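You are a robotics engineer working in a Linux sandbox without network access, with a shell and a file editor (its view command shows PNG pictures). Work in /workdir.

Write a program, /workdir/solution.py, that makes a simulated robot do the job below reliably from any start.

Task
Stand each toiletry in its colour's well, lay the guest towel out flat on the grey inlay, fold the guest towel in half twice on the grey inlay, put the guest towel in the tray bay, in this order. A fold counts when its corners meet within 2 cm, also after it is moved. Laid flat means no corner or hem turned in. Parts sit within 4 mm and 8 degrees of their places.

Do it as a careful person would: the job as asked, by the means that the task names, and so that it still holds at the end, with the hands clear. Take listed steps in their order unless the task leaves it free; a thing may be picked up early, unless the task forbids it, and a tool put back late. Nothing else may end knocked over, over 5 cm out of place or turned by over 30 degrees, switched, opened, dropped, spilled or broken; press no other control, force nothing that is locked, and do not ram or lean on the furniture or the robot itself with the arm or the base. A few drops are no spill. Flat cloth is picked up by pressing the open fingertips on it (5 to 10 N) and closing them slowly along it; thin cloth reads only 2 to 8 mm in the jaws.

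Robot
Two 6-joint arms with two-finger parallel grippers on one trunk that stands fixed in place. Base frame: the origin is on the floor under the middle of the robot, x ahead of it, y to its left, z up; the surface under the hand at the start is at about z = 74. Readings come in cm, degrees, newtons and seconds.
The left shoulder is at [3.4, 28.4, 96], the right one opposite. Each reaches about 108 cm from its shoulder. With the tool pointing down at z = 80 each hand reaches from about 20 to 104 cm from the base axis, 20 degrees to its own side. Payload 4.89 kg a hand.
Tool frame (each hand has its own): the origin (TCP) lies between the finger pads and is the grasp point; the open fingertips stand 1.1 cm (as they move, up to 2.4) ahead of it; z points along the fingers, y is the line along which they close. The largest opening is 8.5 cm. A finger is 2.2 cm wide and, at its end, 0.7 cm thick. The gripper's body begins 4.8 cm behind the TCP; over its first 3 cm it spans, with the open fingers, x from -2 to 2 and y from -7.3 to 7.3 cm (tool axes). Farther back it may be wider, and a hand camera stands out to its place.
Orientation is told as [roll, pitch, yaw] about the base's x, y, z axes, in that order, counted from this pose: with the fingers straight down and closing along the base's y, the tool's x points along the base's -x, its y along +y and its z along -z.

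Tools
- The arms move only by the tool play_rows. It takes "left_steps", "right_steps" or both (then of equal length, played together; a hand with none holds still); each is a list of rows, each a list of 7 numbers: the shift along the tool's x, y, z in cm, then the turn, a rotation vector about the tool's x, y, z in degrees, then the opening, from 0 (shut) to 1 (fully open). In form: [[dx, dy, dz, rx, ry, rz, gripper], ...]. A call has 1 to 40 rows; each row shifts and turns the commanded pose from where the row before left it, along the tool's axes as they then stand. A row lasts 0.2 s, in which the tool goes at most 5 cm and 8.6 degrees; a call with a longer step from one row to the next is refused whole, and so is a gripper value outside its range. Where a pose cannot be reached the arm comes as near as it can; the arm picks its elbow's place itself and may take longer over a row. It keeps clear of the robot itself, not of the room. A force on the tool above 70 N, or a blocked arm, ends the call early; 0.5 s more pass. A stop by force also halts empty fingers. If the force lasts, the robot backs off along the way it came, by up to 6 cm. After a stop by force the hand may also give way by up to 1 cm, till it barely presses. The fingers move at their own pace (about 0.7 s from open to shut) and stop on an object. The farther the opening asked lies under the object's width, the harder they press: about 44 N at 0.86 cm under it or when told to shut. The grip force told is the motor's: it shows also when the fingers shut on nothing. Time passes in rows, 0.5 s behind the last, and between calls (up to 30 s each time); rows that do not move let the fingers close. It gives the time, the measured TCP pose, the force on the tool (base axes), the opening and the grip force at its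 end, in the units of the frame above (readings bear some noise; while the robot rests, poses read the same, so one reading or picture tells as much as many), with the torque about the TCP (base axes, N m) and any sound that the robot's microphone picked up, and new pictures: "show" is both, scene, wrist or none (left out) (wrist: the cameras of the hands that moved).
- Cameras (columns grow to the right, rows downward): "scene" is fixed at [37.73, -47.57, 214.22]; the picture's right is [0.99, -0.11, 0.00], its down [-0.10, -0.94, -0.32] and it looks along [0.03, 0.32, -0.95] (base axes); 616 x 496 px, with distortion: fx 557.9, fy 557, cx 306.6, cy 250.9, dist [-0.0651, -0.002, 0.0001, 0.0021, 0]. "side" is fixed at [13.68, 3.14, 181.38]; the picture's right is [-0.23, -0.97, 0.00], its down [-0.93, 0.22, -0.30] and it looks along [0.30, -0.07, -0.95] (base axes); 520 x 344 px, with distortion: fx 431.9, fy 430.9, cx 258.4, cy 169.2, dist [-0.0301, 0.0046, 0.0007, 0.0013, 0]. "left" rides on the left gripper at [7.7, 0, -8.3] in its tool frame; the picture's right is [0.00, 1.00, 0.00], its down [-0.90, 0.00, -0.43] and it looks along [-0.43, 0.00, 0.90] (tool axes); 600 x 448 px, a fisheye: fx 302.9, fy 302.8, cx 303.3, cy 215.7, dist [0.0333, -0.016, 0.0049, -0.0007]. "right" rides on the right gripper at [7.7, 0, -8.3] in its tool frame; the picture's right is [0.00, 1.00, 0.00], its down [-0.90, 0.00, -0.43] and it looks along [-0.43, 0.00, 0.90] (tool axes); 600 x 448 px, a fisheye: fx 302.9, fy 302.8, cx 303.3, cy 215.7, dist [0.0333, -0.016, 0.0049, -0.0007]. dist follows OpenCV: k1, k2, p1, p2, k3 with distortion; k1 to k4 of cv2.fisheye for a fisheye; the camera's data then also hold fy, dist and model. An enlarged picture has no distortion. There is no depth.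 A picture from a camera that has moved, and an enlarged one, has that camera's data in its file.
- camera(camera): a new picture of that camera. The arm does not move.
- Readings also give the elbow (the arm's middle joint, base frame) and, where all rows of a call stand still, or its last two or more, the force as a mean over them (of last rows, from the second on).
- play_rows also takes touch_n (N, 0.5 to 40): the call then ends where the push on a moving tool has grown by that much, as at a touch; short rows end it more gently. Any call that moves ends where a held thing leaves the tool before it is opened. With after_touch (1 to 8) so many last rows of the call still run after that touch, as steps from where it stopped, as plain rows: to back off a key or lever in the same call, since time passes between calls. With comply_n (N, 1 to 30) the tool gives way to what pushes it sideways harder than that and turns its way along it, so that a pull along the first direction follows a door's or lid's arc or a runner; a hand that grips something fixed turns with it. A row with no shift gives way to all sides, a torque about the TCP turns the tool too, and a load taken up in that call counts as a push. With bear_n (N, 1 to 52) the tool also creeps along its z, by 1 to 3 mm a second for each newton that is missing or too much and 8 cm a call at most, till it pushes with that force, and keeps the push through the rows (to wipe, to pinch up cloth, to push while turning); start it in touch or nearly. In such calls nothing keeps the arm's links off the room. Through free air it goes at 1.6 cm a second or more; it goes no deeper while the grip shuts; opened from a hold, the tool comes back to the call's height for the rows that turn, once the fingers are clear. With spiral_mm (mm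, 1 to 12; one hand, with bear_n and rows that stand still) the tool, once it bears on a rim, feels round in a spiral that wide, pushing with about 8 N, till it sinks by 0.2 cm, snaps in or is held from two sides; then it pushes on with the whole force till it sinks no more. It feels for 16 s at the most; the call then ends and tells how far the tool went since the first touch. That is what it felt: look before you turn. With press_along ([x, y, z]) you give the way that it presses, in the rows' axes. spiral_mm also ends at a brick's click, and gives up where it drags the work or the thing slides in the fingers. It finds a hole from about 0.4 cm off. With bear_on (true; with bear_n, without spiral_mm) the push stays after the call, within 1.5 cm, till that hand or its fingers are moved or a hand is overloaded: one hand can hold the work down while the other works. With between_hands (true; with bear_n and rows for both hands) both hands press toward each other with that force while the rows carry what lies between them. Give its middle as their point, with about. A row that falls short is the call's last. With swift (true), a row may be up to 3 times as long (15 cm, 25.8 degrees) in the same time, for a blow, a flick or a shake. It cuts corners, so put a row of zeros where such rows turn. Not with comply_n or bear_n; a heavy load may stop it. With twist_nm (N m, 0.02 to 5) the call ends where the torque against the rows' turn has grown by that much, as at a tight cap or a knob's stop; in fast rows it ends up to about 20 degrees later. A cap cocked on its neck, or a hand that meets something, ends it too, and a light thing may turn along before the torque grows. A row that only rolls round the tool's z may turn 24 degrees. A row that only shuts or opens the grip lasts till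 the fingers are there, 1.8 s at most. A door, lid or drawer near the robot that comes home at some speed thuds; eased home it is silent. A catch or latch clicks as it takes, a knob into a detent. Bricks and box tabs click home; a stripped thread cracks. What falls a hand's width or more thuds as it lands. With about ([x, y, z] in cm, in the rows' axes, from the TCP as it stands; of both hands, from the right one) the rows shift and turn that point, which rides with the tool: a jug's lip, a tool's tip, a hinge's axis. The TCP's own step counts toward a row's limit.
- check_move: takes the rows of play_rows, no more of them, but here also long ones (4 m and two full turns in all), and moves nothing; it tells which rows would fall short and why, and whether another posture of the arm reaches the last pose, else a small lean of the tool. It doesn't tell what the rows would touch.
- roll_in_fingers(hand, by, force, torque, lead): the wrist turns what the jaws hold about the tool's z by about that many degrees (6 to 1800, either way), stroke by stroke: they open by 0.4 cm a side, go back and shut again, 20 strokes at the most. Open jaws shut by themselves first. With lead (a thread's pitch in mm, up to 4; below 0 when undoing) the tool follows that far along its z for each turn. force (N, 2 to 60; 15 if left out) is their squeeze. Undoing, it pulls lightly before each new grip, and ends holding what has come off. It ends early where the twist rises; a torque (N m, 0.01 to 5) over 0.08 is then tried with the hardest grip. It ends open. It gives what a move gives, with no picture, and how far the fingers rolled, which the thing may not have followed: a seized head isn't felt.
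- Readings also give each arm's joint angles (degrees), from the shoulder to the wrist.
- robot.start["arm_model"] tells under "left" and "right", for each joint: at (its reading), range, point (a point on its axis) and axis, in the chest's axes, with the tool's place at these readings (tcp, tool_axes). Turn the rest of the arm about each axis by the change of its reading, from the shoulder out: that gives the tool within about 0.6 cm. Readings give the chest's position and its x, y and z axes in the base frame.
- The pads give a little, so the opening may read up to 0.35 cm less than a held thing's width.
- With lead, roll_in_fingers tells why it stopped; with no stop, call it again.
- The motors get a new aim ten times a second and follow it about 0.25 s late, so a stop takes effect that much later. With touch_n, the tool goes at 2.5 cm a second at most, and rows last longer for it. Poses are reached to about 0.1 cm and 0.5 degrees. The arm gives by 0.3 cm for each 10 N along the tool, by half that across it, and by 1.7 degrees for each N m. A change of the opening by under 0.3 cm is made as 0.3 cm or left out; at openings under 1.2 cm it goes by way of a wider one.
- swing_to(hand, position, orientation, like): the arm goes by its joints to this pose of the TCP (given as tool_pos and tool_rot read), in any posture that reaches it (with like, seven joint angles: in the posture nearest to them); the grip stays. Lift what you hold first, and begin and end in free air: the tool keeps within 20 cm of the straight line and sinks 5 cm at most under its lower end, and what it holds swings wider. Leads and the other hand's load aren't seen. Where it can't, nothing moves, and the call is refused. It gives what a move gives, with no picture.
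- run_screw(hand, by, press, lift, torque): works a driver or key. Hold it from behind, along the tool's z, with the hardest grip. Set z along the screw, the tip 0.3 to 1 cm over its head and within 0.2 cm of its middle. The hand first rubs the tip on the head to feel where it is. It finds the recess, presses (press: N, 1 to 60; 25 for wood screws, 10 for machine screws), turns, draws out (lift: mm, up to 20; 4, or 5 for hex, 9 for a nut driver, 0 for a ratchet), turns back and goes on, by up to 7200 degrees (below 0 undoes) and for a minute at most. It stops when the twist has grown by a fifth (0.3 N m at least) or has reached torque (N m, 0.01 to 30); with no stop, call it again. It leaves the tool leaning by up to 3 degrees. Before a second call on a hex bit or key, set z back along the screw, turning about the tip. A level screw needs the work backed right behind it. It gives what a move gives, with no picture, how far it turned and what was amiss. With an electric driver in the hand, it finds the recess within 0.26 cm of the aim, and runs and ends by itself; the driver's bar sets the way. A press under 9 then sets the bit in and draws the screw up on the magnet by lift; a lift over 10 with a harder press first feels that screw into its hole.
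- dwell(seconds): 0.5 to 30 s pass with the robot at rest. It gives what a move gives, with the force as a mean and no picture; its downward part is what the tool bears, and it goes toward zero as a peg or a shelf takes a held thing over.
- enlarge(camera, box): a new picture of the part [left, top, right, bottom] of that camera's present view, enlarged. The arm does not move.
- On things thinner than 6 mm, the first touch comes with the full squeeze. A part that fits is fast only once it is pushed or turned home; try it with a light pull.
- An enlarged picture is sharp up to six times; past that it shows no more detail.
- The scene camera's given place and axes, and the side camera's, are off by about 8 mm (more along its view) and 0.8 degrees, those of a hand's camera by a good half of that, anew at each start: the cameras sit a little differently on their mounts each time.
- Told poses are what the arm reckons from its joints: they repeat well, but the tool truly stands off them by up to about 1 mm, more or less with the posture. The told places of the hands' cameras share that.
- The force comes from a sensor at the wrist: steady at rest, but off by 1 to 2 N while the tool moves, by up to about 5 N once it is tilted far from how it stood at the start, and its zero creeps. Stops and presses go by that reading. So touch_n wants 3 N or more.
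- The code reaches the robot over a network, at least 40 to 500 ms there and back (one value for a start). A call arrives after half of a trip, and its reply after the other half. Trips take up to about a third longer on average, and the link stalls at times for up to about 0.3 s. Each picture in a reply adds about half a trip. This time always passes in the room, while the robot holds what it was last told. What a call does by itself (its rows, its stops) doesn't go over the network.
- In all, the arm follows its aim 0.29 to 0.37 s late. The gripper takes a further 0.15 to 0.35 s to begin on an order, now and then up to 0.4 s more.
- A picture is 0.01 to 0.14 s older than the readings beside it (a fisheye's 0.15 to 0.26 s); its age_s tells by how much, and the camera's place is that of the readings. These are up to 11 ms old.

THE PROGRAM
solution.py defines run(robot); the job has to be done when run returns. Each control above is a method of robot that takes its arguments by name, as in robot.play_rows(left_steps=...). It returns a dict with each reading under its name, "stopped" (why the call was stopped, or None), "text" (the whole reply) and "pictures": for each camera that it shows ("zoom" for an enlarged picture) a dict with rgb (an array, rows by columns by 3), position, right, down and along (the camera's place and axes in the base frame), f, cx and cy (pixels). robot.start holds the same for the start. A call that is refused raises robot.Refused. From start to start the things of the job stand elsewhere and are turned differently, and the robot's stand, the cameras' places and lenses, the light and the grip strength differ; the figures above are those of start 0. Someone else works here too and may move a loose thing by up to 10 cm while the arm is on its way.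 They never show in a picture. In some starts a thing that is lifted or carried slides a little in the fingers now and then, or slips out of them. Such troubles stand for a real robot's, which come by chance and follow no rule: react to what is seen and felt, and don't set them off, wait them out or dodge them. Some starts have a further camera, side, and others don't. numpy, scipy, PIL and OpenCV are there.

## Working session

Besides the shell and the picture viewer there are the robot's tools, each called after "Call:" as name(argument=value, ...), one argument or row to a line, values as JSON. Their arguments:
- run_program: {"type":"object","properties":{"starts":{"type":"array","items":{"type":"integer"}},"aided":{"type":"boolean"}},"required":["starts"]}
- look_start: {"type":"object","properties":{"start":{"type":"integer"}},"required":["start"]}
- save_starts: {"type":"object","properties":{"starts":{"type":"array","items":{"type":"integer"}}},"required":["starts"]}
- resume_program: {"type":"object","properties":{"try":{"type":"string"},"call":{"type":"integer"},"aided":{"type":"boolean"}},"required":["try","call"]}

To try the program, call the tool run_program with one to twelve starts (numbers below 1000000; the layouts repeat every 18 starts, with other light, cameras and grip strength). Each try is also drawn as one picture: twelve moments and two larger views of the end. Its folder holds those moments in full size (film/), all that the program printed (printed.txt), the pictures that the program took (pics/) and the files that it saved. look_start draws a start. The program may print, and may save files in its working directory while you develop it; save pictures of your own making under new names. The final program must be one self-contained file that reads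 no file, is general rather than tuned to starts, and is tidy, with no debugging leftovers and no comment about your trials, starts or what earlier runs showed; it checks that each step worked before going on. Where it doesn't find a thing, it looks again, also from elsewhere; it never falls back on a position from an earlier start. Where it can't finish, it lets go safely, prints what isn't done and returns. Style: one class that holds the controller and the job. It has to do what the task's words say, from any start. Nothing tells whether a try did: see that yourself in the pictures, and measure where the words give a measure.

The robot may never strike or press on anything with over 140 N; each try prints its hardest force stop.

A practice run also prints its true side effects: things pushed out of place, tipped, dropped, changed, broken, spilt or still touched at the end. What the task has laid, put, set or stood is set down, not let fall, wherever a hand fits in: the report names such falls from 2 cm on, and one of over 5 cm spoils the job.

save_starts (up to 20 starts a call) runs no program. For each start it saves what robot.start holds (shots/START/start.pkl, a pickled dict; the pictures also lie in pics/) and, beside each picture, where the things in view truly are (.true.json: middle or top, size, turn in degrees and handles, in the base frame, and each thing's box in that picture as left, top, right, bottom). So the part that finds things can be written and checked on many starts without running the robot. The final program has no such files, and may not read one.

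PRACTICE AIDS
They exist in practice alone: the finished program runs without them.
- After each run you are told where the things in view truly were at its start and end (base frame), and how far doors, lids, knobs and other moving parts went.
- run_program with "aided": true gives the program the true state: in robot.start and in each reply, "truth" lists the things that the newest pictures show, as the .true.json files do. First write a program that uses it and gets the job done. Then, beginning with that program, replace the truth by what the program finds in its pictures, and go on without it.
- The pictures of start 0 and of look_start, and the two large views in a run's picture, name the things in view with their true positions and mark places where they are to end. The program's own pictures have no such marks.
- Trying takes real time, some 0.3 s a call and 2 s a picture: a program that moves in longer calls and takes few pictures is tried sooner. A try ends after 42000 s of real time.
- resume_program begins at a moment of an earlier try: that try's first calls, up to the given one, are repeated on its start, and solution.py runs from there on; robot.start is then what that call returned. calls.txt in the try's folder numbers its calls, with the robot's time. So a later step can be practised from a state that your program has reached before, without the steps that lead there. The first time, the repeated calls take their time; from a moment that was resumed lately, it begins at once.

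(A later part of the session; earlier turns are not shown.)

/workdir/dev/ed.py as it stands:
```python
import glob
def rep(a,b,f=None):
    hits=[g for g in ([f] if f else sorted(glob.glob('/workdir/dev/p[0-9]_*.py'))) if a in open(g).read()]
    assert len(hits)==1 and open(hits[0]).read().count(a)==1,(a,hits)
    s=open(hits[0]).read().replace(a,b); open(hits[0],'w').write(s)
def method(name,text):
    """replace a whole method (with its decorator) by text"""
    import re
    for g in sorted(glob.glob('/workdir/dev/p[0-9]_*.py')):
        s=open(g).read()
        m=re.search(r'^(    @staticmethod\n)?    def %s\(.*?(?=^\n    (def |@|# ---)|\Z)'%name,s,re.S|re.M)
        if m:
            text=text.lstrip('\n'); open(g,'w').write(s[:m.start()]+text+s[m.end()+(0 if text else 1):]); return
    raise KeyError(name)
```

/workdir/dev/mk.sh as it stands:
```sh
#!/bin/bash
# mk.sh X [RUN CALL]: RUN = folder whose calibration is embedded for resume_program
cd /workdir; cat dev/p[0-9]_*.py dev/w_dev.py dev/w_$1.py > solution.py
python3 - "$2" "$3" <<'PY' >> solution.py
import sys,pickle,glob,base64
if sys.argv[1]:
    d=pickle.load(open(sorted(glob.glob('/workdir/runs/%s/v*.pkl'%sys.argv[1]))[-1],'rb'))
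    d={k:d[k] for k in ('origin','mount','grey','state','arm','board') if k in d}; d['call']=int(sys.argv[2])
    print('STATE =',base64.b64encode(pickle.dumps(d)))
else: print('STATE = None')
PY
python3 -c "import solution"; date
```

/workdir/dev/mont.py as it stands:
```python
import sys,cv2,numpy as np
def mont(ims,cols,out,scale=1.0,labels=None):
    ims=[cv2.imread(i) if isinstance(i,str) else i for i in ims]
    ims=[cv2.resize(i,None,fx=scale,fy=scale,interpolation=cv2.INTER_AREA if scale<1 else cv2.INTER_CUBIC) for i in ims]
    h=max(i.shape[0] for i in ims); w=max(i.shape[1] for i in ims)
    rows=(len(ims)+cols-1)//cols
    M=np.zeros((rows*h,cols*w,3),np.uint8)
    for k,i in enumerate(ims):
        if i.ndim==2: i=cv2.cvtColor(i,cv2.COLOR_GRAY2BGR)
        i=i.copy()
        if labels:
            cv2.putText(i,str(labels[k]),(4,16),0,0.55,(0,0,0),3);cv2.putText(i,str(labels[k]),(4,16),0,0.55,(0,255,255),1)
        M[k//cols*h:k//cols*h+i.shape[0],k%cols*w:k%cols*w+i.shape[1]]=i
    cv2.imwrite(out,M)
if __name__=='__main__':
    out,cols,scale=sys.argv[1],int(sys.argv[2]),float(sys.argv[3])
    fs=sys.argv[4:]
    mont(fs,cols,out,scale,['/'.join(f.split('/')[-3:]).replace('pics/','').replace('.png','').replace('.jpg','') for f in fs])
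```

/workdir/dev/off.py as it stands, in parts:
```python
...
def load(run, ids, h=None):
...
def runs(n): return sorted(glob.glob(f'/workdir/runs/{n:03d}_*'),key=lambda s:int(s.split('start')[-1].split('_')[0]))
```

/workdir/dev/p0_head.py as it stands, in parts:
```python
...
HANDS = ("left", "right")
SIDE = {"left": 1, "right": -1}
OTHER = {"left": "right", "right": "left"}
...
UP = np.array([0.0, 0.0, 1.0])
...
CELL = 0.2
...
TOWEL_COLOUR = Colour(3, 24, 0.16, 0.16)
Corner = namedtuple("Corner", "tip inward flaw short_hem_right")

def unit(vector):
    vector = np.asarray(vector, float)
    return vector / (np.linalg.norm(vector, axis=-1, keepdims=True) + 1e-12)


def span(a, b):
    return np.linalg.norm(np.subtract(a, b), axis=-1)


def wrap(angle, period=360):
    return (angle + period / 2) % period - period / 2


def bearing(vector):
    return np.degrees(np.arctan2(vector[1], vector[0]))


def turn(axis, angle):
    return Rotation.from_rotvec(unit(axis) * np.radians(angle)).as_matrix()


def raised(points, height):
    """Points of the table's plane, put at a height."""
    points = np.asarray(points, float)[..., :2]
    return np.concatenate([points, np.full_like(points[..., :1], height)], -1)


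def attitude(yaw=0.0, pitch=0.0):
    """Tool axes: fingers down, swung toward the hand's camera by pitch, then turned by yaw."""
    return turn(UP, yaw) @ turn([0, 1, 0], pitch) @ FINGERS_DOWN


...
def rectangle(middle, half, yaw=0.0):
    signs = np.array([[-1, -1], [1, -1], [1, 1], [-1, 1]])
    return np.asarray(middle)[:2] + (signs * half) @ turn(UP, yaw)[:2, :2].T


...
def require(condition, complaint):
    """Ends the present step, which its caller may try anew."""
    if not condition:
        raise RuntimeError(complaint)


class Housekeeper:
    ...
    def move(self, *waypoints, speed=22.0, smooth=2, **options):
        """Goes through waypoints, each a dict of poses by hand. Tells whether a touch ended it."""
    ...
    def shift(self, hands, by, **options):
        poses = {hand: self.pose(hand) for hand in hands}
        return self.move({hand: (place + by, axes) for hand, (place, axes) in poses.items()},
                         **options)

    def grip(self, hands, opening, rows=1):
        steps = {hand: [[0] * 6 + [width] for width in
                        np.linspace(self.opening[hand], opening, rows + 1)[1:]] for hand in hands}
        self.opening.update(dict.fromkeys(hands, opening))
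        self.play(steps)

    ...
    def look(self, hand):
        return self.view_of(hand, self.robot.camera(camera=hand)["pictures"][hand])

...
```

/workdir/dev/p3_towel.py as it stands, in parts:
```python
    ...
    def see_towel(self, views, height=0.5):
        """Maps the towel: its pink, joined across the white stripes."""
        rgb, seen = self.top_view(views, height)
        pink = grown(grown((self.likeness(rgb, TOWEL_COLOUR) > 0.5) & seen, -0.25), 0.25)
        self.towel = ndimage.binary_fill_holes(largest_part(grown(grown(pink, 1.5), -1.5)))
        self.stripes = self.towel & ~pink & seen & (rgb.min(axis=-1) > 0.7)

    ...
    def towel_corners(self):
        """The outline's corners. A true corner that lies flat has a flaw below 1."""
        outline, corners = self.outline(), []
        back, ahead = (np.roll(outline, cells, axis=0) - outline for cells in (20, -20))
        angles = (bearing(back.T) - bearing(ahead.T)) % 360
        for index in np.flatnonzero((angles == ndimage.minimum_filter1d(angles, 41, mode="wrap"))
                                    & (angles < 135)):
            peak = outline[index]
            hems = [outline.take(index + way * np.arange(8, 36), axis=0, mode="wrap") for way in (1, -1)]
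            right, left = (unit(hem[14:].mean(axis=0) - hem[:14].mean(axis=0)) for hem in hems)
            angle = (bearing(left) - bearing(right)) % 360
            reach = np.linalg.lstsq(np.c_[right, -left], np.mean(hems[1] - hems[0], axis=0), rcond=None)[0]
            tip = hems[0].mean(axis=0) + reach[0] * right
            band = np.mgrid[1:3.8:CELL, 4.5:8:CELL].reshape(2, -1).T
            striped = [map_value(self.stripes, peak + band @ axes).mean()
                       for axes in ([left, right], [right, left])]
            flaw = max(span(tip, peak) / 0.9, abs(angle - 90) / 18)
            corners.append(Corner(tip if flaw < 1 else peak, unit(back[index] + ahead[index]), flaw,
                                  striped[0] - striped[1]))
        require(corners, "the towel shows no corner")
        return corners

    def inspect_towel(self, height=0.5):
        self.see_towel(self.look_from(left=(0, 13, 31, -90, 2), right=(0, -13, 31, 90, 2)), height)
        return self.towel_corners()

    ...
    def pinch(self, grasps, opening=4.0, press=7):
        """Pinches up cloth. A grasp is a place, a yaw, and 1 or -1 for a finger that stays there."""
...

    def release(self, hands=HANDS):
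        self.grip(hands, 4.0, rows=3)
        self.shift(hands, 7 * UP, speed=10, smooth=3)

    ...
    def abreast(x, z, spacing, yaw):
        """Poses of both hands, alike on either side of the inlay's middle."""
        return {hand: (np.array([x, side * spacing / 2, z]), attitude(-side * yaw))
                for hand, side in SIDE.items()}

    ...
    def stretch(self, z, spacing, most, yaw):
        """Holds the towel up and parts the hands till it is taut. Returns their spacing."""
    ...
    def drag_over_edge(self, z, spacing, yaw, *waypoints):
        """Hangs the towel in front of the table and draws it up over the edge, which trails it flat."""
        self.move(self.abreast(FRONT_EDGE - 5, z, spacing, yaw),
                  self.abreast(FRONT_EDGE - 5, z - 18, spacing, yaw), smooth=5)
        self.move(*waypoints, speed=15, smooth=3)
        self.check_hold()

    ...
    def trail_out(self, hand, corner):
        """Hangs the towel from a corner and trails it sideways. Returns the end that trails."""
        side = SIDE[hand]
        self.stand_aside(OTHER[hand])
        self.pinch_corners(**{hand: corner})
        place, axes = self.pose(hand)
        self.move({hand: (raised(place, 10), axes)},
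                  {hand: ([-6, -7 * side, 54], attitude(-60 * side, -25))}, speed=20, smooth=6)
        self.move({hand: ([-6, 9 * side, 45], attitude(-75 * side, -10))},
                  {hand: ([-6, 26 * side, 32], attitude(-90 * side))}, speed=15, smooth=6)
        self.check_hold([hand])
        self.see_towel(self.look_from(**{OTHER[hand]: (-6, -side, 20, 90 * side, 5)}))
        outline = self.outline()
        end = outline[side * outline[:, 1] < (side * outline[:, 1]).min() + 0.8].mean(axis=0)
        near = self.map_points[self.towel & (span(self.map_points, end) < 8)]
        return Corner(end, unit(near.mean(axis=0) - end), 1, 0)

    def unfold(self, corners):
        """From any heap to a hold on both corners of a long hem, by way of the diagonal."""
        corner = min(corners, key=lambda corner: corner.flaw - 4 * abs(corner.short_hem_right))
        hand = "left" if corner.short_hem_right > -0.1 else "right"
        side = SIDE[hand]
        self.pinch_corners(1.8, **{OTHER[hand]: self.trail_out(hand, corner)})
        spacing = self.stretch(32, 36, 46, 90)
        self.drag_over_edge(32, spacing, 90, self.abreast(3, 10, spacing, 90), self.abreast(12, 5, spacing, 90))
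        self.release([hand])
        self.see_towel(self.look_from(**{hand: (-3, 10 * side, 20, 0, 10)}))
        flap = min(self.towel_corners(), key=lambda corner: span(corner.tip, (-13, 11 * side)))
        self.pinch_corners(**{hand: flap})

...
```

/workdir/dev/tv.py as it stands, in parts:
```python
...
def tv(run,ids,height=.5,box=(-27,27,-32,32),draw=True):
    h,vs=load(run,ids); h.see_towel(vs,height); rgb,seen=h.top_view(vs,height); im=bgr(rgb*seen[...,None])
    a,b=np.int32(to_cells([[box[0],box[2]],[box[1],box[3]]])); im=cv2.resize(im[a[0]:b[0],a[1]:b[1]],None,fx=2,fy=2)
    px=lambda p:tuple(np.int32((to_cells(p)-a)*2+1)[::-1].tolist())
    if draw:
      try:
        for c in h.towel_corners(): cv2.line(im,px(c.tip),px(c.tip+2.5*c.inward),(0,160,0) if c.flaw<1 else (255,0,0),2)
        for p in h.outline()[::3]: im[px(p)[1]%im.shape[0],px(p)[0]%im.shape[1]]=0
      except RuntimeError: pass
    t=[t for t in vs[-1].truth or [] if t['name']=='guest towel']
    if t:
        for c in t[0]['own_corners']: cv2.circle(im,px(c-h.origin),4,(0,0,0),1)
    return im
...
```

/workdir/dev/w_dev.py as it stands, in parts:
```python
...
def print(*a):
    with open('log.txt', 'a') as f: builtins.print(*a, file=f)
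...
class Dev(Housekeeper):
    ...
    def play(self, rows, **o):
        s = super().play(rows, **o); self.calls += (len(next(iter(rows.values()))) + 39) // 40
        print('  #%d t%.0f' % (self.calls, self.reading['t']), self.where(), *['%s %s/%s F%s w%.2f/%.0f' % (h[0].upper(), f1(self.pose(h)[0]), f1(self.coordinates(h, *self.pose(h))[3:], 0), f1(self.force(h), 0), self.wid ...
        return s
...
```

View /workdir/view/a.jpg

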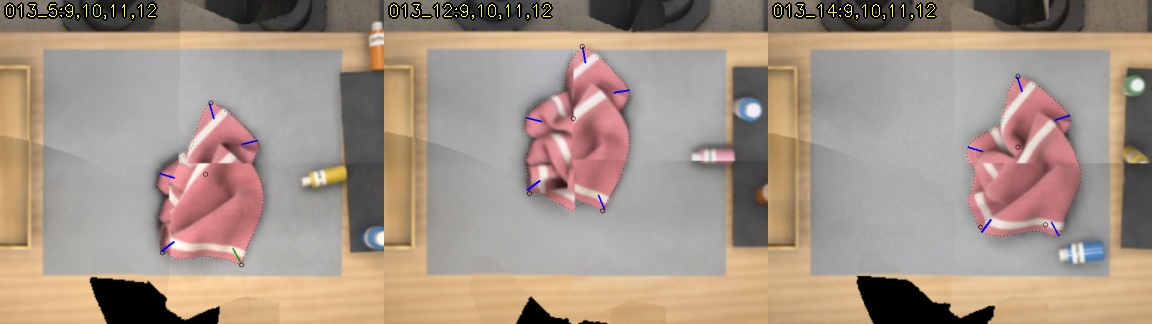

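```bash
cd /workdir/dev && cat > /tmp/e1.py <<'EOF'
import sys; sys.path.insert(0,'/workdir/dev')
from ed import *
s=open('/workdir/dev/p3_towel.py').read()
a=s.index("            band = np.mgrid[1:3.8"); b=s.index('        require(corners, "the towel shows no corner")')
s=s[:a]+'''            flaw = max(span(tip, peak) / 0.9, abs(angle - 90) / 18)
            inward = unit(back[index] + ahead[index])
            corners.append(Corner(tip if flaw < 1 else peak, inward, flaw, self.stripe_lean(peak, inward)))
'''+s[b:]
s=s.replace('''    def inspect_towel(''','''    def stripe_lean(self, tip, inward):
        """Near 1 if a stripe runs along the hem on the right of a corner, near -1 if on its left."""
        points = self.map_points[self.stripes & (span(self.map_points, tip) < 6)]
        if len(points) * CELL ** 2 < 2:
            return 0.0
        return np.corrcoef(points @ inward, points @ [inward[1], -inward[0]])[0, 1]

    def inspect_towel(''')
s=s.replace('''        corner = min(corners, key=lambda corner: corner.flaw - 4 * abs(corner.short_hem_right))
''','''        middle = self.map_points[self.towel].mean(axis=0)
        corner = max(corners, key=lambda c: span(c.tip, middle) - 2 * c.flaw + 4 * abs(c.short_hem_right))
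''')
open('/workdir/dev/p3_towel.py','w').write(s)
EOF
python3 /tmp/e1.py; cat > t8.py <<'EOF'
from off import *
for r in runs(10):
    h,vs=load(r,range(9,13)); h.see_towel(vs); m=h.map_points[h.towel].mean(0)
    C=sorted(h.towel_corners(),key=lambda c:span(c.tip,(h.T['guest towel']['own_corners'][3]-h.origin)[:2]))
    print(*['%.0f,%.1f,%.1f=%.1f '%(span(c.tip,m),c.flaw,c[3],span(c.tip,m)-2*c.flaw+4*abs(c[3])) for c in C])
EOF
python3 t8.py; ./mk.sh u 013_start12 244
```

```text
16,0.9,0.9=17.6  12,2.6,0.0=6.7  9,1.5,0.4=8.0  12,4.7,0.2=3.3  14,1.8,0.3=11.8 
15,1.3,0.5=14.1  12,2.9,0.0=5.8  10,1.7,0.3=7.4  12,0.9,-0.9=14.0  14,1.2,0.4=13.0 
15,1.2,0.9=15.9  12,3.1,-0.3=6.7  10,1.4,-0.5=9.2  13,0.8,0.3=12.8  13,0.7,-1.0=15.1 
16,0.9,0.9=17.7  12,2.8,0.0=6.5  11,0.8,0.1=9.3  13,0.9,-0.9=14.5  14,1.2,0.5=13.7 
14,1.3,0.9=15.5  12,2.7,0.0=7.0  10,1.3,0.1=7.5  12,1.1,-0.9=13.7  14,1.2,0.4=13.6 
15,2.0,0.9=14.7  12,2.7,-0.1=6.7  11,0.9,0.2=9.6  12,4.0,0.6=6.3  13,1.3,-0.9=13.7  14,1.2,-0.1=11.5 
15,0.6,0.9=17.9  12,1.9,0.0=8.2  9,4.1,0.6=3.6  13,1.5,0.7=12.6  13,0.7,-0.9=15.1 
14,1.6,0.8=13.9  11,2.8,0.0=5.4  9,2.2,0.2=5.6  11,2.0,-0.9=10.7  13,0.2,0.9=16.3 
15,1.1,0.9=16.7  12,3.0,-0.4=7.8  11,0.9,0.3=10.2  12,4.5,0.8=6.2  12,3.5,-0.9=8.7  15,2.0,0.0=10.9 
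15,1.2,0.9=15.6  12,3.0,-0.3=6.8  10,1.3,0.8=10.2  14,0.9,0.4=13.6  13,0.4,-0.9=16.2 
15,1.8,0.9=15.0  12,3.2,-0.4=6.6  11,1.0,0.7=11.4  12,3.9,0.5=5.7  13,1.1,0.0=10.9  13,1.0,-0.9=14.4 
15,1.0,0.9=16.4  12,2.2,0.0=7.1  10,1.3,0.0=7.7  13,1.0,-0.2=11.6  13,0.6,-0.9=15.7 
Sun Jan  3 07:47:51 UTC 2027
```

```bash
cd /workdir/dev && python3 - <<'EOF'
from ed import *
rep('''        middle = self.map_points[self.towel].mean(axis=0)
        corner = max(corners, key=lambda c: span(c.tip, middle) - 2 * c.flaw + 4 * abs(c.short_hem_right))
''','''        behind = self.map_points[self.towel].mean(axis=0) + [1.5, 0]
        corner = max(corners, key=lambda c: span(c.tip, behind) - c.flaw + 3 * abs(c.short_hem_right))
''')
EOF
./mk.sh u 013_start12 244
```

```text
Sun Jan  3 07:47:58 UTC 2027
```

Call:
resume_program(
  try="013_start12",
  call=244,
  aided=true,
)

```text
start 12: the program ran to its end; ended at 687 s after 49 calls; force stops 0; side effects: none; picture: runs/014_start12/film.png
truly, at the start (base frame, cm): bath oil flask middle [66.5, 25.1, 78.7], turned -90.0 degrees; mouthwash flask middle [51.7, 21.4, 78.4], turned -152.0 degrees; hand cream flask middle [59.8, 16.6, 75.3], turned -180.0 degrees; bath salts jar middle [63.5, 30.2, 77.7], turned -176.0 degrees; sun lotion flask middle [79.5, 31.4, 75.2], turned -93.0 degrees; lip balm pot middle [48.6, 30.3, 77.3], turned -82.0 degrees; guest towel middle [57.5, -6.3, 76.4], its own corners [[53.6, -6.6, 74.3], [66.1, -13.9, 74.3], [69.0, -1.7, 74.3], [41.6, -5.1, 74.3]], 26% lying open; grey inlay top [61.0, -6.0, 74.0], turned -90.0 degrees; tray bay top [60.0, -43.1, 74.6], turned -90.0 degrees; work board middle [60.0, 25.5, 74.4], turned -90.0 degrees; bath tray middle [60.0, -46.5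, 75.1], turned -90.0 degrees; letter box door of flat 8 middle [44.2, -69.6, 100.7], turned to 0.0 degrees (shut 0.0, open 88.0); letter flap of flat 8 middle [44.2, -69.6, 104.0], turned to -0.0 degrees (shut 0.0, open 80.0); letter box door of flat 7 middle [71.2, -69.6, 100.7], turned to 0.0 degrees (shut 0.0, open 88.0); letter flap of flat 7 middle [71.2, -69.6, 104.0], turned to -0.0 degrees (shut 0.0, open 80.0); letter box door of flat 6 middle [44.2, -69.6, 113.2], turned to 0.0 degrees (shut 0.0, open 88.0)
truly, at the end (base frame, cm): bath oil flask middle [72.2, -55.1, 78.4], turned 165.0 degrees; mouthwash flask middle [67.4, -55.1, 78.1], turned 148.0 degrees; hand cream flask middle [62.5, -55.1, 78.0], turned 161.0 degrees; bath salts jar middle [57.5, -55.1, 77.4], turned 64.0 degrees; sun lotion flask middle [52.7, -55.1, 78.2], turned -41.0 degrees; lip balm pot middle [47.8, -55.1, 77.0], turned 158.0 degrees; guest towel middle [63.4, -7.2, 74.4], its own corners [[71.1, 13.1, 74.9], [77.2, -29.1, 74.4], [48.8, -28.5, 74.3], [51.5, 16.1, 74.4]], 89% lying open; grey inlay top [61.0, -6.0, 74.0], turned -90.0 degrees; tray bay top [60.0, -43.1, 74.6], turned -90.0 degrees; work board middle [60.0, 25.5, 74.4], turned -90.0 degrees; bath tray middle [60.0, -46.5, 75.1], turned -90.0 degrees
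truly, parts that move: letter box door of flat 8 turns from 0 (shut) to 88 (open) degrees: 0 at the start, 0 to 0 on the way, 0 at the end; letter flap of flat 8 turns from 0 (shut) to 80 (open) degrees: -0 at the start, -0 to -0 on the way, -0 at the end; letter box door of flat 7 turns from 0 (shut) to 88 (open) degrees: 0 at the start, 0 to 0 on the way, 0 at the end; letter flap of flat 7 turns from 0 (shut) to 80 (open) degrees: -0 at the start, -0 to -0 on the way, -0 at the end; letter box door of flat 6 turns from 0 (shut) to 88 (open) degrees: 0 at the start, 0 to 0 on the way, 0 at the end; letter box lock of flat 8 turns from 0 (shut) to 90 (open) degrees: 0 at the start, 0 to 0 on the way, 0 at the end
None fails 0 real 940
```

```bash
cd /workdir/dev && grep -v "look_from\|travel\|>rest\|>stretch " ../runs/014_start12/log.txt | cut -c1-220; python3 tv.py 4 .6 014:1,2 014:3 014:4 014:5,6
```

```text
TRUE  -7.3,-0.6,0.3 | 5.2,-7.9,0.3 | 8.1,4.3,0.3 | -19.3,0.9,0.3 top 7.0 open 0.26 
SEEN area 339 -18.9,0.8 12 f1.9 s0.8 | -7.8,-8.4 75 f1.3 s0.8 | 4.6,-8.2 135 f0.6 s-0.1 | 7.9,4.3 -158 f0.6 s-0.9 | -12.3,8.6 -80 f2.8 s-0.4
  #250 t584 trail_out>pinch_corners>pinch L -16.5,1.4,2.7/-0,0,12 F-2,1,7 w0.39/28 
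  #251 t589 unfold>trail_out L -6.1,-7.1,53.7/-22,-13,-60 F-2,1,-2 w0.36/26 
  #252 t593 unfold>trail_out L -6.0,26.1,32.1/0,-0,-90 F-1,-1,-0 w0.36/26 
TRUE  -4.6,26.2,5.3 | -1.9,-0.9,0.3 | -9.6,13.7,0.3 | -5.3,28.3,28.5 top 30.5 open 0.27 
  #256 t606 unfold>pinch_corners>pinch R 0.5,-0.7,2.8/0,-0,85 F-1,-1,8 w0.59/28 
TENSION 0.3 at 36.0
TENSION 0.5 at 37.9
TENSION 0.6 at 39.9
TENSION 0.8 at 42.1
TENSION 0.8 at 44.0
TENSION 1.1 at 46.0
  #269 t626 unfold>drag_over_edge L -27.0,23.0,14.0/0,-0,-90 F-1,-1,-0 w0.36/26 R -27.1,-23.0,14.0/0,0,90 F0,1,0 w0.56/26 
  #270 t631 unfold>drag_over_edge L 12.0,23.1,5.1/-0,0,-90 F-2,-0,1 w0.36/26 R 12.0,-23.1,5.0/-0,-0,90 F-0,1,0 w0.56/27 
  #271 t633 unfold>release>grip L 12.0,23.1,5.0/-0,0,-90 F-1,0,0 w4.03/0 
  #272 t635 unfold>release>shift L 12.0,23.1,12.1/-0,0,-90 F-0,-0,0 w4.03/0 
TRUE  -9.5,8.2,0.3 | 11.0,-24.2,1.1 | -10.0,-11.9,0.3 | 13.5,24.9,1.7 top 3.7 open 0.56 
SEEN area 677 -9.9,-11.9 14 f0.3 s0.9 | 14.1,-27.3 127 f25.1 s0.0 | 13.6,-1.5 125 f0.8 s0.0 | 14.9,23.4 -129 f1.6 s0.8 | -9.4,8.4 -10 f0.3 s-0.9
  #276 t654 unfold>pinch_corners>pinch L -6.9,7.9,2.7/-0,-0,-10 F-0,-1,7 w0.87/4 
TENSION 0.4 at 31.8
TENSION 0.7 at 34.0
TENSION 1.3 at 36.0
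TENSION 2.1 at 36.6
TENSION 4.0 at 37.4
  #287 t672 lay_out>drag_over_edge L -27.0,18.8,19.1/0,0,-100 F-1,-4,0 w0.39/25 R -27.1,-18.7,19.0/0,-0,100 F0,5,0 w0.56/26 
  #288 t677 lay_out>drag_over_edge L 12.5,18.5,3.4/-0,-0,-135 F-2,-5,3 w0.39/25 R 12.5,-18.7,3.4/-0,0,135 F-1,5,3 w0.56/26 
  #289 t680 lay_out>release>grip L 12.5,18.5,3.4/-0,-0,-135 F-1,0,0 w4.00/0 R 12.5,-18.7,3.5/-0,0,135 F0,1,0 w4.03/0 
  #290 t682 lay_out>release>shift L 12.5,18.6,10.2/0,-0,-135 F-1,-0,0 w4.00/0 R 12.5,-18.9,10.3/-0,0,135 F1,0,-0 w4.03/0 
TRUE  10.2,19.1,0.9 | 16.3,-23.1,0.4 | -12.1,-22.5,0.3 | -9.4,22.1,0.4 top 3.1 open 0.89 
SEEN area 1189 -12.1,-22.4 45 f0.2 s0.9 | 16.2,-22.9 125 f0.2 s-0.9 | 14.2,18.8 -142 f0.8 s0.9 | -9.1,21.9 -54 f0.3 s-0.9
```

View /workdir/view/a.jpg

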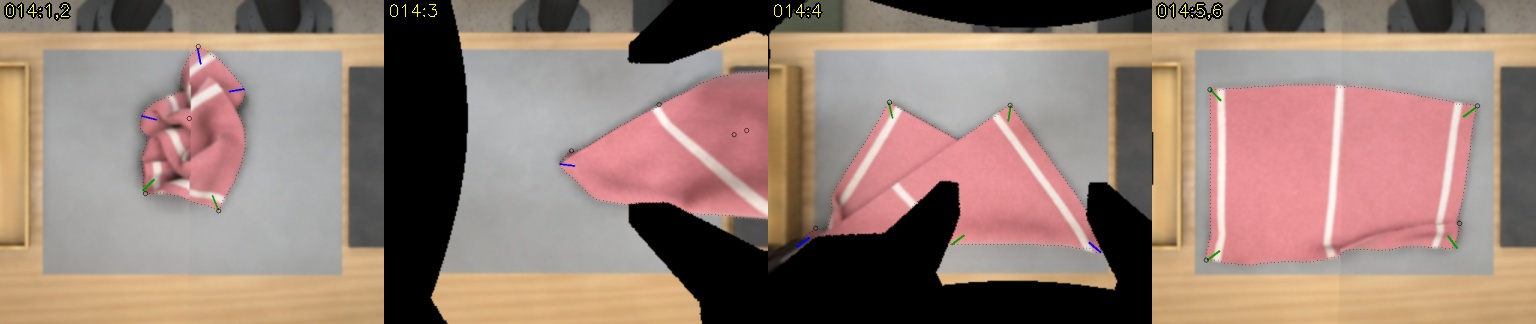

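```bash
cd /workdir/dev && cat > w_v.py <<'EOF'
def main(h):
    for d, e, op, tilt in ((2.5, 1.3, 3.5, 0), (2.5, 1.3, 3.5, 35), (2.0, 1.3, 3, 35), (3.0, 1.3, 4, 35), (1.6, 1.3, 2.6, 0), (2.0, 0.8, 3, 0)):
        C = h.inspect_towel(); G = {}
        print('VAR', d, e, op, tilt)
        for hand, side in SIDE.items():
            c = max(C, key=lambda c: c.tip @ [-1, side]); a = bearing(c.inward)
            across, along = turn(UP, a + 45 * side)[:2, 0], turn(UP, a - 45 * side)[:2, 0]
            G[hand] = (c.tip + d * across + e * along, bearing(along), side)
        try:
            h.pinch(G, op); h.shift(HANDS, 8 * UP, smooth=3); h.look('left'); h.look('right')
            s = h.stretch(37, 36, 46, 90)
            def pose(x, z, t):
                R = turn([0, 1, 0], t)
                return {k: (p - 2.4 * (R @ A)[:, 2], R @ A) for k, (p, A) in h.abreast(x, z, s, 90).items()}
            h.drag_over_edge(37, s, 90, pose(0, 6, tilt), pose(14, 1.0 + 1.6 * np.sin(np.radians(tilt)), tilt))
            h.grip(HANDS, 2.5, rows=2); h.shift(HANDS, [7 * np.sin(np.radians(tilt)), 0, 7], speed=10, smooth=3)
        except RuntimeError as x:
            print('FAILED', x)
            if h.pose('left')[0][2] > 15: h.move(h.abreast(12, 5, 38, 90))
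            h.release()
    h.inspect_towel()
EOF
./mk.sh v 014_start12 290
cat > lg.sh <<'EOF'
#!/bin/bash
# lg.sh RUN [extra grep -v]
grep -v "look_from\|travel\|>rest\|stretch \|shift \|grip ${2:+\|$2}" /workdir/runs/$1*/log.txt | cut -c1-200
EOF
chmod +x lg.sh
```

```text
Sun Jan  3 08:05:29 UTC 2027
```

Call:
resume_program(
  try="014_start12",
  call=290,
  aided=true,
)

```text
start 12: the program ran to its end; ended at 858 s after 79 calls; force stops 0; side effects: none; picture: runs/015_start12/film.png
truly, at the start (base frame, cm): bath oil flask middle [66.5, 25.1, 78.7], turned -90.0 degrees; mouthwash flask middle [51.7, 21.4, 78.4], turned -152.0 degrees; hand cream flask middle [59.8, 16.6, 75.3], turned -180.0 degrees; bath salts jar middle [63.5, 30.2, 77.7], turned -176.0 degrees; sun lotion flask middle [79.5, 31.4, 75.2], turned -93.0 degrees; lip balm pot middle [48.6, 30.3, 77.3], turned -82.0 degrees; guest towel middle [57.5, -6.3, 76.4], its own corners [[53.6, -6.6, 74.3], [66.1, -13.9, 74.3], [69.0, -1.7, 74.3], [41.6, -5.1, 74.3]], 26% lying open; grey inlay top [61.0, -6.0, 74.0], turned -90.0 degrees; tray bay top [60.0, -43.1, 74.6], turned -90.0 degrees; work board middle [60.0, 25.5, 74.4], turned -90.0 degrees; bath tray middle [60.0, -46.5, 75.1], turned -90.0 degrees; letter box door of flat 8 middle [44.2, -69.6, 100.7], turned to 0.0 degrees (shut 0.0, open 88.0); letter flap of flat 8 middle [44.2, -69.6, 104.0], turned to -0.0 degrees (shut 0.0, open 80.0); letter box door of flat 7 middle [71.2, -69.6, 100.7], turned to 0.0 degrees (shut 0.0, open 88.0); letter flap of flat 7 middle [71.2, -69.6, 104.0], turned to -0.0 degrees (shut 0.0, open 80.0); letter box door of flat 6 middle [44.2, -69.6, 113.2], turned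 to 0.0 degrees (shut 0.0, open 88.0)
truly, at the end (base frame, cm): bath oil flask middle [72.2, -55.1, 78.4], turned 165.0 degrees; mouthwash flask middle [67.4, -55.1, 78.1], turned 148.0 degrees; hand cream flask middle [62.5, -55.1, 78.0], turned 161.0 degrees; bath salts jar middle [57.5, -55.1, 77.4], turned 64.0 degrees; sun lotion flask middle [52.7, -55.1, 78.2], turned -41.0 degrees; lip balm pot middle [47.8, -55.1, 77.0], turned 158.0 degrees; guest towel middle [45.4, -1.0, 72.6], its own corners [[63.4, 17.4, 74.8], [54.5, -23.4, 74.3], [39.1, -20.2, 60.8], [37.4, 22.7, 70.4]], 68% lying open; grey inlay top [61.0, -6.0, 74.0], turned -90.0 degrees; tray bay top [60.0, -43.1, 74.6], turned -90.0 degrees; work board middle [60.0, 25.5, 74.4], turned -90.0 degrees; bath tray middle [60.0, -46.5, 75.1], turned -90.0 degrees
truly, parts that move: letter box door of flat 8 turns from 0 (shut) to 88 (open) degrees: 0 at the start, 0 to 0 on the way, 0 at the end; letter flap of flat 8 turns from 0 (shut) to 80 (open) degrees: -0 at the start, -0 to -0 on the way, -0 at the end; letter box door of flat 7 turns from 0 (shut) to 88 (open) degrees: 0 at the start, 0 to 0 on the way, 0 at the end; letter flap of flat 7 turns from 0 (shut) to 80 (open) degrees: -0 at the start, -0 to -0 on the way, -0 at the end; letter box door of flat 6 turns from 0 (shut) to 88 (open) degrees: 0 at the start, 0 to 0 on the way, 0 at the end; letter box lock of flat 7 turns from 0 (shut) to 90 (open) degrees: 0 at the start, 0 to 0 on the way, 0 at the end; letter box lock of flat 8 turns from 0 (shut) to 90 (open) degrees: 0 at the start, 0 to 0 on the way, 0 at the end
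None fails 0 real 915
```

```bash
cd /workdir/dev && ./lg.sh 015 "SEEN"
```

```text
TRUE  10.2,19.1,0.9 | 16.3,-23.1,0.4 | -12.1,-22.5,0.3 | -9.4,22.1,0.4 top 3.1 open 0.89 
VAR 2.5 1.3 3.5 0
  #295 t697 pinch L -6.9,20.0,2.7/-0,-0,-100 F-1,0,8 w0.45/35 R -9.7,-21.2,2.8/0,-0,89 F-1,2,6 w0.39/28 
  #297 V3 left 
TRUE  17.7,20.0,0.5 | 14.8,-24.4,0.4 | -9.6,-22.6,8.2 | -6.6,21.3,8.5 top 9.2 open 0.89 
  #298 V4 right 
TRUE  17.7,20.0,0.5 | 14.8,-24.4,0.4 | -9.6,-22.6,8.2 | -6.6,21.3,8.5 top 9.1 open 0.89 
TENSION 0.7 at 36.0
TENSION 0.8 at 38.0
TENSION 0.9 at 40.0
TENSION 1.8 at 42.0
TENSION 3.4 at 42.6
TENSION 6.8 at 43.2
  #311 t719 drag_over_edge L -26.9,21.7,18.9/0,-0,-90 F-1,-8,0 w0.45/35 R -27.1,-21.7,19.0/0,-0,90 F1,8,0 w0.39/27 
  #312 t724 drag_over_edge L 14.0,21.6,3.4/0,-0,-90 F-2,-8,1 w0.45/35 R 14.0,-21.7,3.4/0,-0,90 F-1,7,1 w0.39/28 
TRUE  -12.1,22.4,0.3 | -12.0,-22.5,0.3 | 17.6,-22.4,0.5 | 17.5,22.2,0.5 top 0.9 open 1.0 
VAR 2.5 1.3 3.5 35
  #319 t746 pinch L -9.4,20.9,2.8/0,-0,-90 F-2,-1,5 w0.48/23 R -9.7,-20.8,2.7/0,-0,92 F-2,1,8 w0.20/33 
  #321 V7 left 
TRUE  -9.5,21.5,8.0 | -9.4,-22.4,7.8 | 16.8,-21.6,0.5 | 15.3,23.2,0.5 top 9.1 open 0.89 
  #322 V8 right 
TRUE  -9.5,21.5,8.0 | -9.5,-22.4,7.8 | 16.8,-21.6,0.5 | 15.3,23.2,0.5 top 9.1 open 0.89 
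TENSION 0.7 at 36.1
TENSION 0.6 at 37.9
TENSION 0.9 at 40.0
TENSION 2.0 at 41.9
TENSION 3.6 at 42.6
TENSION 6.4 at 43.2
  #335 t769 drag_over_edge L -27.1,21.7,19.1/-0,0,-90 F-0,-8,0 w0.45/23 R -27.0,-21.8,19.0/-0,0,90 F0,8,0 w0.20/34 
  #336 t772 drag_over_edge L 1.5,22.1,8.1/0,34,-90 F0,0,2 w0.45/22 R 1.6,-21.9,8.2/-0,34,90 F-1,2,-1 w0.00/20 stopped in row 13 (right hand): the held thing left the tool; the commanded pose is now th
FAILED stopped in row 13 (right hand): the held thing left the tool; the commanded pose is now the measured one
TRUE  3.1,23.0,0.8 | -7.3,-17.0,0.3 | -22.2,-13.2,-14.0 | -23.4,29.7,-1.7 top 1.6 open 0.67 
VAR 2.0 1.3 3 35
  #343 t790 pinch L -20.3,27.0,2.7/-0,-0,-100 F-3,-0,6 w0.00/18 R -20.4,-14.7,2.7/0,-0,88 F-1,0,7 w0.00/1 
FAILED the left hand holds no cloth
TRUE  3.1,23.0,0.8 | -6.8,-16.9,0.3 | -21.5,-13.4,-13.5 | -23.4,29.5,-2.3 top 1.6 open 0.68 
VAR 3.0 1.3 4 35
  #350 t809 pinch L -19.4,26.8,2.7/0,0,-98 F-2,-1,6 w0.00/0 R -19.3,-14.8,2.8/0,-0,85 F-1,1,6 w0.31/30 
FAILED the left hand holds no cloth
TRUE  2.9,23.2,0.8 | -6.0,-17.0,0.3 | -21.8,-14.0,-12.9 | -23.6,29.1,-2.8 top 1.5 open 0.68 
VAR 1.6 1.3 2.6 0
  #357 t829 pinch L -20.9,26.7,2.7/0,0,-98 F-3,-1,7 w0.00/28 R -20.6,-15.1,2.7/-0,-0,88 F-2,-0,6 w0.00/28 
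FAILED the left hand holds no cloth
TRUE  2.7,23.2,0.7 | -6.3,-17.2,0.3 | -21.7,-13.9,-13.1 | -23.5,29.0,-3.2 top 1.4 open 0.68 
VAR 2.0 0.8 3 0
  #364 t848 pinch L -20.3,27.2,2.7/0,-0,-97 F-2,-0,5 w0.00/21 R -20.2,-15.6,2.8/-0,-0,86 F-1,0,6 w0.20/35 
FAILED the left hand holds no cloth
TRUE  2.5,23.4,0.8 | -6.4,-17.4,0.3 | -21.8,-14.2,-13.2 | -23.5,28.7,-3.6 top 1.4 open 0.68 
```

```bash
cd /workdir/dev && python3 - <<'EOF'
from off import *
import json
out=[]
for s in range(18):
    T={}
    for f in glob.glob(f'/workdir/shots/{s}/pics/*.true.json'):
        d=json.load(open(f)); d=d if isinstance(d,list) else d.get('things',d)
        for t in d: T[t['name']]=t
    b=T['work board']; I=np.array(T['grey inlay']['top'])[:2]
    P=rectangle(np.array(b['centre'])[:2]-I,np.array(b['size'][:2])/2,b['yaw']); p=P[P[:,1].argmin()]
    out.append('%d:(%.0f,%.1f)'%(s,*p))
print(*out)
EOF
cat > /tmp/e1.py <<'EOF'
import sys; sys.path.insert(0,'/workdir/dev')
from ed import *
rep('"tip inward flaw short_hem_right"','"tip inward hems flaw short_hem_right"')
rep("corners.append(Corner(tip if flaw < 1 else peak, inward, flaw, self.stripe_lean(peak, inward)))",
'''corners.append(Corner(tip if flaw < 1 else peak, inward, (right, left), flaw,
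                                  self.stripe_lean(peak, inward)))''')
rep("return Corner(end, unit(near.mean(axis=0) - end), 1, 0)","return Corner(end, unit(near.mean(axis=0) - end), None, 1, 0)")
rep('''    def release(self''','''    @staticmethod
    def hem_grasp(corner, toward, depth, inset=1.3):
        """The grasp across that hem of a corner which leads toward a place, with the camera outside."""
        along, other = sorted(corner.hems, key=lambda hem: hem @ (corner.tip - toward))
        staying = np.sign(wrap(bearing(other) - bearing(along)))
        return corner.tip + inset * along + depth * other, bearing(along), staying

    def release(self''')
EOF
python3 /tmp/e1.py
cat > w_f.py <<'EOF'
def quad(h, z=.5):
    C = h.inspect_towel(z)
    return {k: max(C, key=lambda c: c.tip @ v) for k, v in dict(NL=[-1, 1], NR=[-1, -1], FL=[1, 1], FR=[1, -1]).items()}
def handy(h, hand, g):
    p, yaw, st = g
    return (p, wrap(yaw + 180), -st) if abs(yaw) > 135 else g
def fold(h, src, dst, d, op, d2, z, press=7, arc=.33):
    G = {k: handy(h, k, h.hem_grasp(src[k], src[OTHER[k]].tip, d)) for k in HANDS}
    E = {k: handy(h, k, h.hem_grasp(dst[k], dst[OTHER[k]].tip, d2)) for k in HANDS}
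    h.pinch(G, op, press); L = span(G['left'][0], E['left'][0])
    def wp(s, zz): return {k: (raised(G[k][0] + s * (E[k][0] - G[k][0]), 2.7 + zz), attitude(G[k][1] + s * (E[k][1] - G[k][1]))) for k in HANDS}
    h.move(wp(.1, L * .12), wp(.3, L * arc * .82), wp(.5, L * arc), speed=12, smooth=3); h.look('left'); h.look('right')
    h.move(wp(.7, L * arc * .82), wp(.92, z + L * .07), wp(1, z), speed=12, smooth=3); h.look('left'); h.look('right')
    h.grip(HANDS, 2.5, rows=2); h.shift(HANDS, [0, 0, 7], speed=10, smooth=3)
def main(h):
    Q = quad(h)
    fold(h, dict(left=Q['FR'], right=Q['NR']), dict(left=Q['FL'], right=Q['NL']), 2.5, 3.5, 2.0, 1.0)
    Q = quad(h, .9)
    fold(h, dict(left=Q['FL'], right=Q['FR']), dict(left=Q['NL'], right=Q['NR']), 3.0, 4.2, 2.0, 1.8)
    Q = quad(h, 1.5)
EOF
./mk.sh f 014_start12 314
```

```text
0:(12,20.9) 1:(-17,26.0) 2:(-17,23.3) 3:(-15,25.3) 4:(12,24.6) 5:(-15,24.4) 6:(12,22.8) 7:(-14,22.0) 8:(-16,26.0) 9:(-18,24.8) 10:(16,26.2) 11:(-16,26.0) 12:(-16,26.0) 13:(-17,25.2) 14:(14,26.8) 15:(14,24.8) 16:(-16,25.7) 17:(-16,25.4)
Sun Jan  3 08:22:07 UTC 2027
```

Call:
resume_program(
  try="015_start12",
  call=314,
  aided=true,
)

```text
start 12: the program ran to its end; ended at 744 s after 4 calls; force stops 0; side effects: none; picture: runs/016_start12/film.png
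truly, at the start (base frame, cm): bath oil flask middle [66.5, 25.1, 78.7], turned -90.0 degrees; mouthwash flask middle [51.7, 21.4, 78.4], turned -152.0 degrees; hand cream flask middle [59.8, 16.6, 75.3], turned -180.0 degrees; bath salts jar middle [63.5, 30.2, 77.7], turned -176.0 degrees; sun lotion flask middle [79.5, 31.4, 75.2], turned -93.0 degrees; lip balm pot middle [48.6, 30.3, 77.3], turned -82.0 degrees; guest towel middle [57.5, -6.3, 76.4], its own corners [[53.6, -6.6, 74.3], [66.1, -13.9, 74.3], [69.0, -1.7, 74.3], [41.6, -5.1, 74.3]], 26% lying open; grey inlay top [61.0, -6.0, 74.0], turned -90.0 degrees; tray bay top [60.0, -43.1, 74.6], turned -90.0 degrees; work board middle [60.0, 25.5, 74.4], turned -90.0 degrees; bath tray middle [60.0, -46.5, 75.1], turned -90.0 degrees; letter box door of flat 8 middle [44.2, -69.6, 100.7], turned to 0.0 degrees (shut 0.0, open 88.0); letter flap of flat 8 middle [44.2, -69.6, 104.0], turned to -0.0 degrees (shut 0.0, open 80.0); letter box door of flat 7 middle [71.2, -69.6, 100.7], turned to 0.0 degrees (shut 0.0, open 88.0); letter flap of flat 7 middle [71.2, -69.6, 104.0], turned to -0.0 degrees (shut 0.0, open 80.0); letter box door of flat 6 middle [44.2, -69.6, 113.2], turned to 0.0 degrees (shut 0.0, open 88.0)
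truly, at the end (base frame, cm): bath oil flask middle [72.2, -55.1, 78.4], turned 165.0 degrees; mouthwash flask middle [67.4, -55.1, 78.1], turned 148.0 degrees; hand cream flask middle [62.5, -55.1, 78.0], turned 161.0 degrees; bath salts jar middle [57.5, -55.1, 77.4], turned 64.0 degrees; sun lotion flask middle [52.7, -55.1, 78.2], turned -41.0 degrees; lip balm pot middle [47.8, -55.1, 77.0], turned 158.0 degrees; guest towel middle [63.5, -6.0, 74.3], its own corners [[48.8, 16.4, 74.3], [48.9, -28.5, 74.3], [78.5, -28.4, 74.5], [78.4, 16.2, 74.5]], 100% lying open; grey inlay top [61.0, -6.0, 74.0], turned -90.0 degrees; tray bay top [60.0, -43.1, 74.6], turned -90.0 degrees; bath tray middle [60.0, -46.5, 75.1], turned -90.0 degrees
truly, parts that move: letter box door of flat 8 turns from 0 (shut) to 88 (open) degrees: 0 at the start, 0 to 0 on the way, 0 at the end; letter flap of flat 8 turns from 0 (shut) to 80 (open) degrees: -0 at the start, -0 to -0 on the way, -0 at the end; letter box door of flat 7 turns from 0 (shut) to 88 (open) degrees: 0 at the start, 0 to 0 on the way, 0 at the end; letter flap of flat 7 turns from 0 (shut) to 80 (open) degrees: -0 at the start, -0 to -0 on the way, -0 at the end; letter box door of flat 6 turns from 0 (shut) to 88 (open) degrees: 0 at the start, 0 to 0 on the way, 0 at the end; letter box lock of flat 8 turns from 0 (shut) to 90 (open) degrees: 0 at the start, 0 to 0 on the way, 0 at the end
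~~~^^^^^^^^^^^^^^^^^^^^^^^^^^^^^^^^^^^^^^^^^^^^^^^^^^^^^^^^^^^^^^^^^^^^^^^^^^^^^^^^^
  File "solution.py", line 165, in require
    raise RuntimeError(complaint)
RuntimeError: the left arm fell short

None fails 0 real 150
```

```bash
cd /workdir/dev && grep -v "^ *File\|^    " ../runs/016*/log.txt | cut -c1-250
```

```text
  #315 t738 inspect_towel>look_from>travel L -0.0,12.9,30.9/2,-0,-90 F-0,-0,0 w8.48/0 R 0.0,-12.8,31.0/-2,0,90 F1,0,0 w8.48/0 
  #316 V1 left inspect_towel>look_from
TRUE  -12.1,22.4,0.3 | -12.0,-22.5,0.3 | 17.6,-22.4,0.5 | 17.5,22.2,0.5 top 0.9 open 1.0 
  #317 V2 right inspect_towel>look_from
SEEN area 1348 -12.0,-22.4 46 f0.2 s0.8 | 17.6,-22.4 135 f0.2 s-0.9 | 17.4,22.0 -136 f0.3 s0.9 | -12.0,22.4 -44 f0.2 s-0.9
  #318 t744 pinch>travel L 12.1,-13.0,15.7/0,-0,-22 F-1,-0,0 w3.56/0 R -8.8,-20.0,14.8/-1,-0,17 F0,0,0 w3.47/0 
Traceback (most recent call last):
RuntimeError: the left arm fell short
```

```bash
cd /workdir/dev && sed -i "s/or 'heard' in l\])/or 'heard' in l or 'short' in l or 'reach' in l])/" w_dev.py && cat > w_x.py <<'EOF'
def main(h):
    h.inspect_towel()
    try: h.pinch(dict(left=(np.array([16.3,-19.9]),0,1),right=(np.array([-10.7,-19.9]),0,1)),3.5)
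    except RuntimeError: print(h.reading['text'])
EOF
./mk.sh x 014_start12 314
```

```text
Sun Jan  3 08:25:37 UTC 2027
```

Call:
resume_program(
  try="015_start12",
  call=314,
  aided=true,
)

```text
start 12: the program ran to its end; ended at 743 s after 4 calls; force stops 0; side effects: none; picture: runs/017_start12/film.png
truly, at the start (base frame, cm): bath oil flask middle [66.5, 25.1, 78.7], turned -90.0 degrees; mouthwash flask middle [51.7, 21.4, 78.4], turned -152.0 degrees; hand cream flask middle [59.8, 16.6, 75.3], turned -180.0 degrees; bath salts jar middle [63.5, 30.2, 77.7], turned -176.0 degrees; sun lotion flask middle [79.5, 31.4, 75.2], turned -93.0 degrees; lip balm pot middle [48.6, 30.3, 77.3], turned -82.0 degrees; guest towel middle [57.5, -6.3, 76.4], its own corners [[53.6, -6.6, 74.3], [66.1, -13.9, 74.3], [69.0, -1.7, 74.3], [41.6, -5.1, 74.3]], 26% lying open; grey inlay top [61.0, -6.0, 74.0], turned -90.0 degrees; tray bay top [60.0, -43.1, 74.6], turned -90.0 degrees; work board middle [60.0, 25.5, 74.4], turned -90.0 degrees; bath tray middle [60.0, -46.5, 75.1], turned -90.0 degrees; letter box door of flat 8 middle [44.2, -69.6, 100.7], turned to 0.0 degrees (shut 0.0, open 88.0); letter flap of flat 8 middle [44.2, -69.6, 104.0], turned to -0.0 degrees (shut 0.0, open 80.0); letter box door of flat 7 middle [71.2, -69.6, 100.7], turned to 0.0 degrees (shut 0.0, open 88.0); letter flap of flat 7 middle [71.2, -69.6, 104.0], turned to -0.0 degrees (shut 0.0, open 80.0); letter box door of flat 6 middle [44.2, -69.6, 113.2], turned to 0.0 degrees (shut 0.0, open 88.0)
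truly, at the end (base frame, cm): bath oil flask middle [72.2, -55.1, 78.4], turned 165.0 degrees; mouthwash flask middle [67.4, -55.1, 78.1], turned 148.0 degrees; hand cream flask middle [62.5, -55.1, 78.0], turned 161.0 degrees; bath salts jar middle [57.5, -55.1, 77.4], turned 64.0 degrees; sun lotion flask middle [52.7, -55.1, 78.2], turned -41.0 degrees; lip balm pot middle [47.8, -55.1, 77.0], turned 158.0 degrees; guest towel middle [63.5, -6.0, 74.3], its own corners [[48.8, 16.4, 74.3], [48.9, -28.5, 74.3], [78.5, -28.4, 74.5], [78.4, 16.2, 74.5]], 100% lying open; grey inlay top [61.0, -6.0, 74.0], turned -90.0 degrees; tray bay top [60.0, -43.1, 74.6], turned -90.0 degrees; bath tray middle [60.0, -46.5, 75.1], turned -90.0 degrees
truly, parts that move: letter box door of flat 8 turns from 0 (shut) to 88 (open) degrees: 0 at the start, 0 to 0 on the way, 0 at the end; letter flap of flat 8 turns from 0 (shut) to 80 (open) degrees: -0 at the start, -0 to -0 on the way, -0 at the end; letter box door of flat 7 turns from 0 (shut) to 88 (open) degrees: 0 at the start, 0 to 0 on the way, 0 at the end; letter flap of flat 7 turns from 0 (shut) to 80 (open) degrees: -0 at the start, -0 to -0 on the way, -0 at the end; letter box door of flat 6 turns from 0 (shut) to 88 (open) degrees: 0 at the start, 0 to 0 on the way, 0 at the end
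None fails 0 real 13
```

```bash
cd /workdir/dev && tail -n +6 ../runs/017*/log.txt | cut -c1-700
```

```text
  #318 t743 pinch>travel L 12.1,-12.8,16.0/0,-0,-23 F-1,-0,1 w3.56/0 R -8.6,-20.0,14.8/-0,0,17 F0,1,0 w3.47/0  left hand out of reach, approached as far as the arm can: row 13 (row 13: joint 3 at its end (1 is at the shoulder); short by 2.7 cm and 5.0 degrees)
t: 743.3
left_tool_pos: [73.06, -18.85, 89.99]
left_tool_rot: [0.3, 0.0, -22.7]
left_wrist_force: [-1.2, -0.2, 0.7]
left_wrist_torque: [0.02, -0.17, -0.01]
left_grip_width: 3.56
left_finger_force: 0.0
left_joint angles: [33.8, 75.1, 0.0, 4.3, 79.3, 90.3, 11.1]
left_elbow: [39.7, 18.6, 107.01]
left hand out of reach, approached as far as the arm can: row 13 (row 13: joint 3 at its end (1 is at the shoulder); short by 2.7 cm and 5.0 degrees)
right_tool_pos: [52.3, -26.01, 88.77]
right_tool_rot: [-0.3, 0.1, 17.1]
right_wrist_force: [0.4, 0.7, 0.4]
right_wrist_torque: [-0.1, 0.06, 0.0]
right_grip_width: 3.47
right_finger_force: 0.0
right_joint angles: [3.3, 9.4, 0.0, 120.1, 129.4, 90.3, -13.7]
right_elbow: [12.9, -40.89, 137.91]
left joints allow a turn about the tool's z of: [180.0, -160.0]
right joints allow a turn about the tool's z of: [180.0, -160.0]
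chest position: [0.01, -0.02, 96.0]
chest axes: [[1.0, -0.0001, 0.0], [0.0001, 1.0, 0.0], [0.0, 0.0, 1.0]]
```

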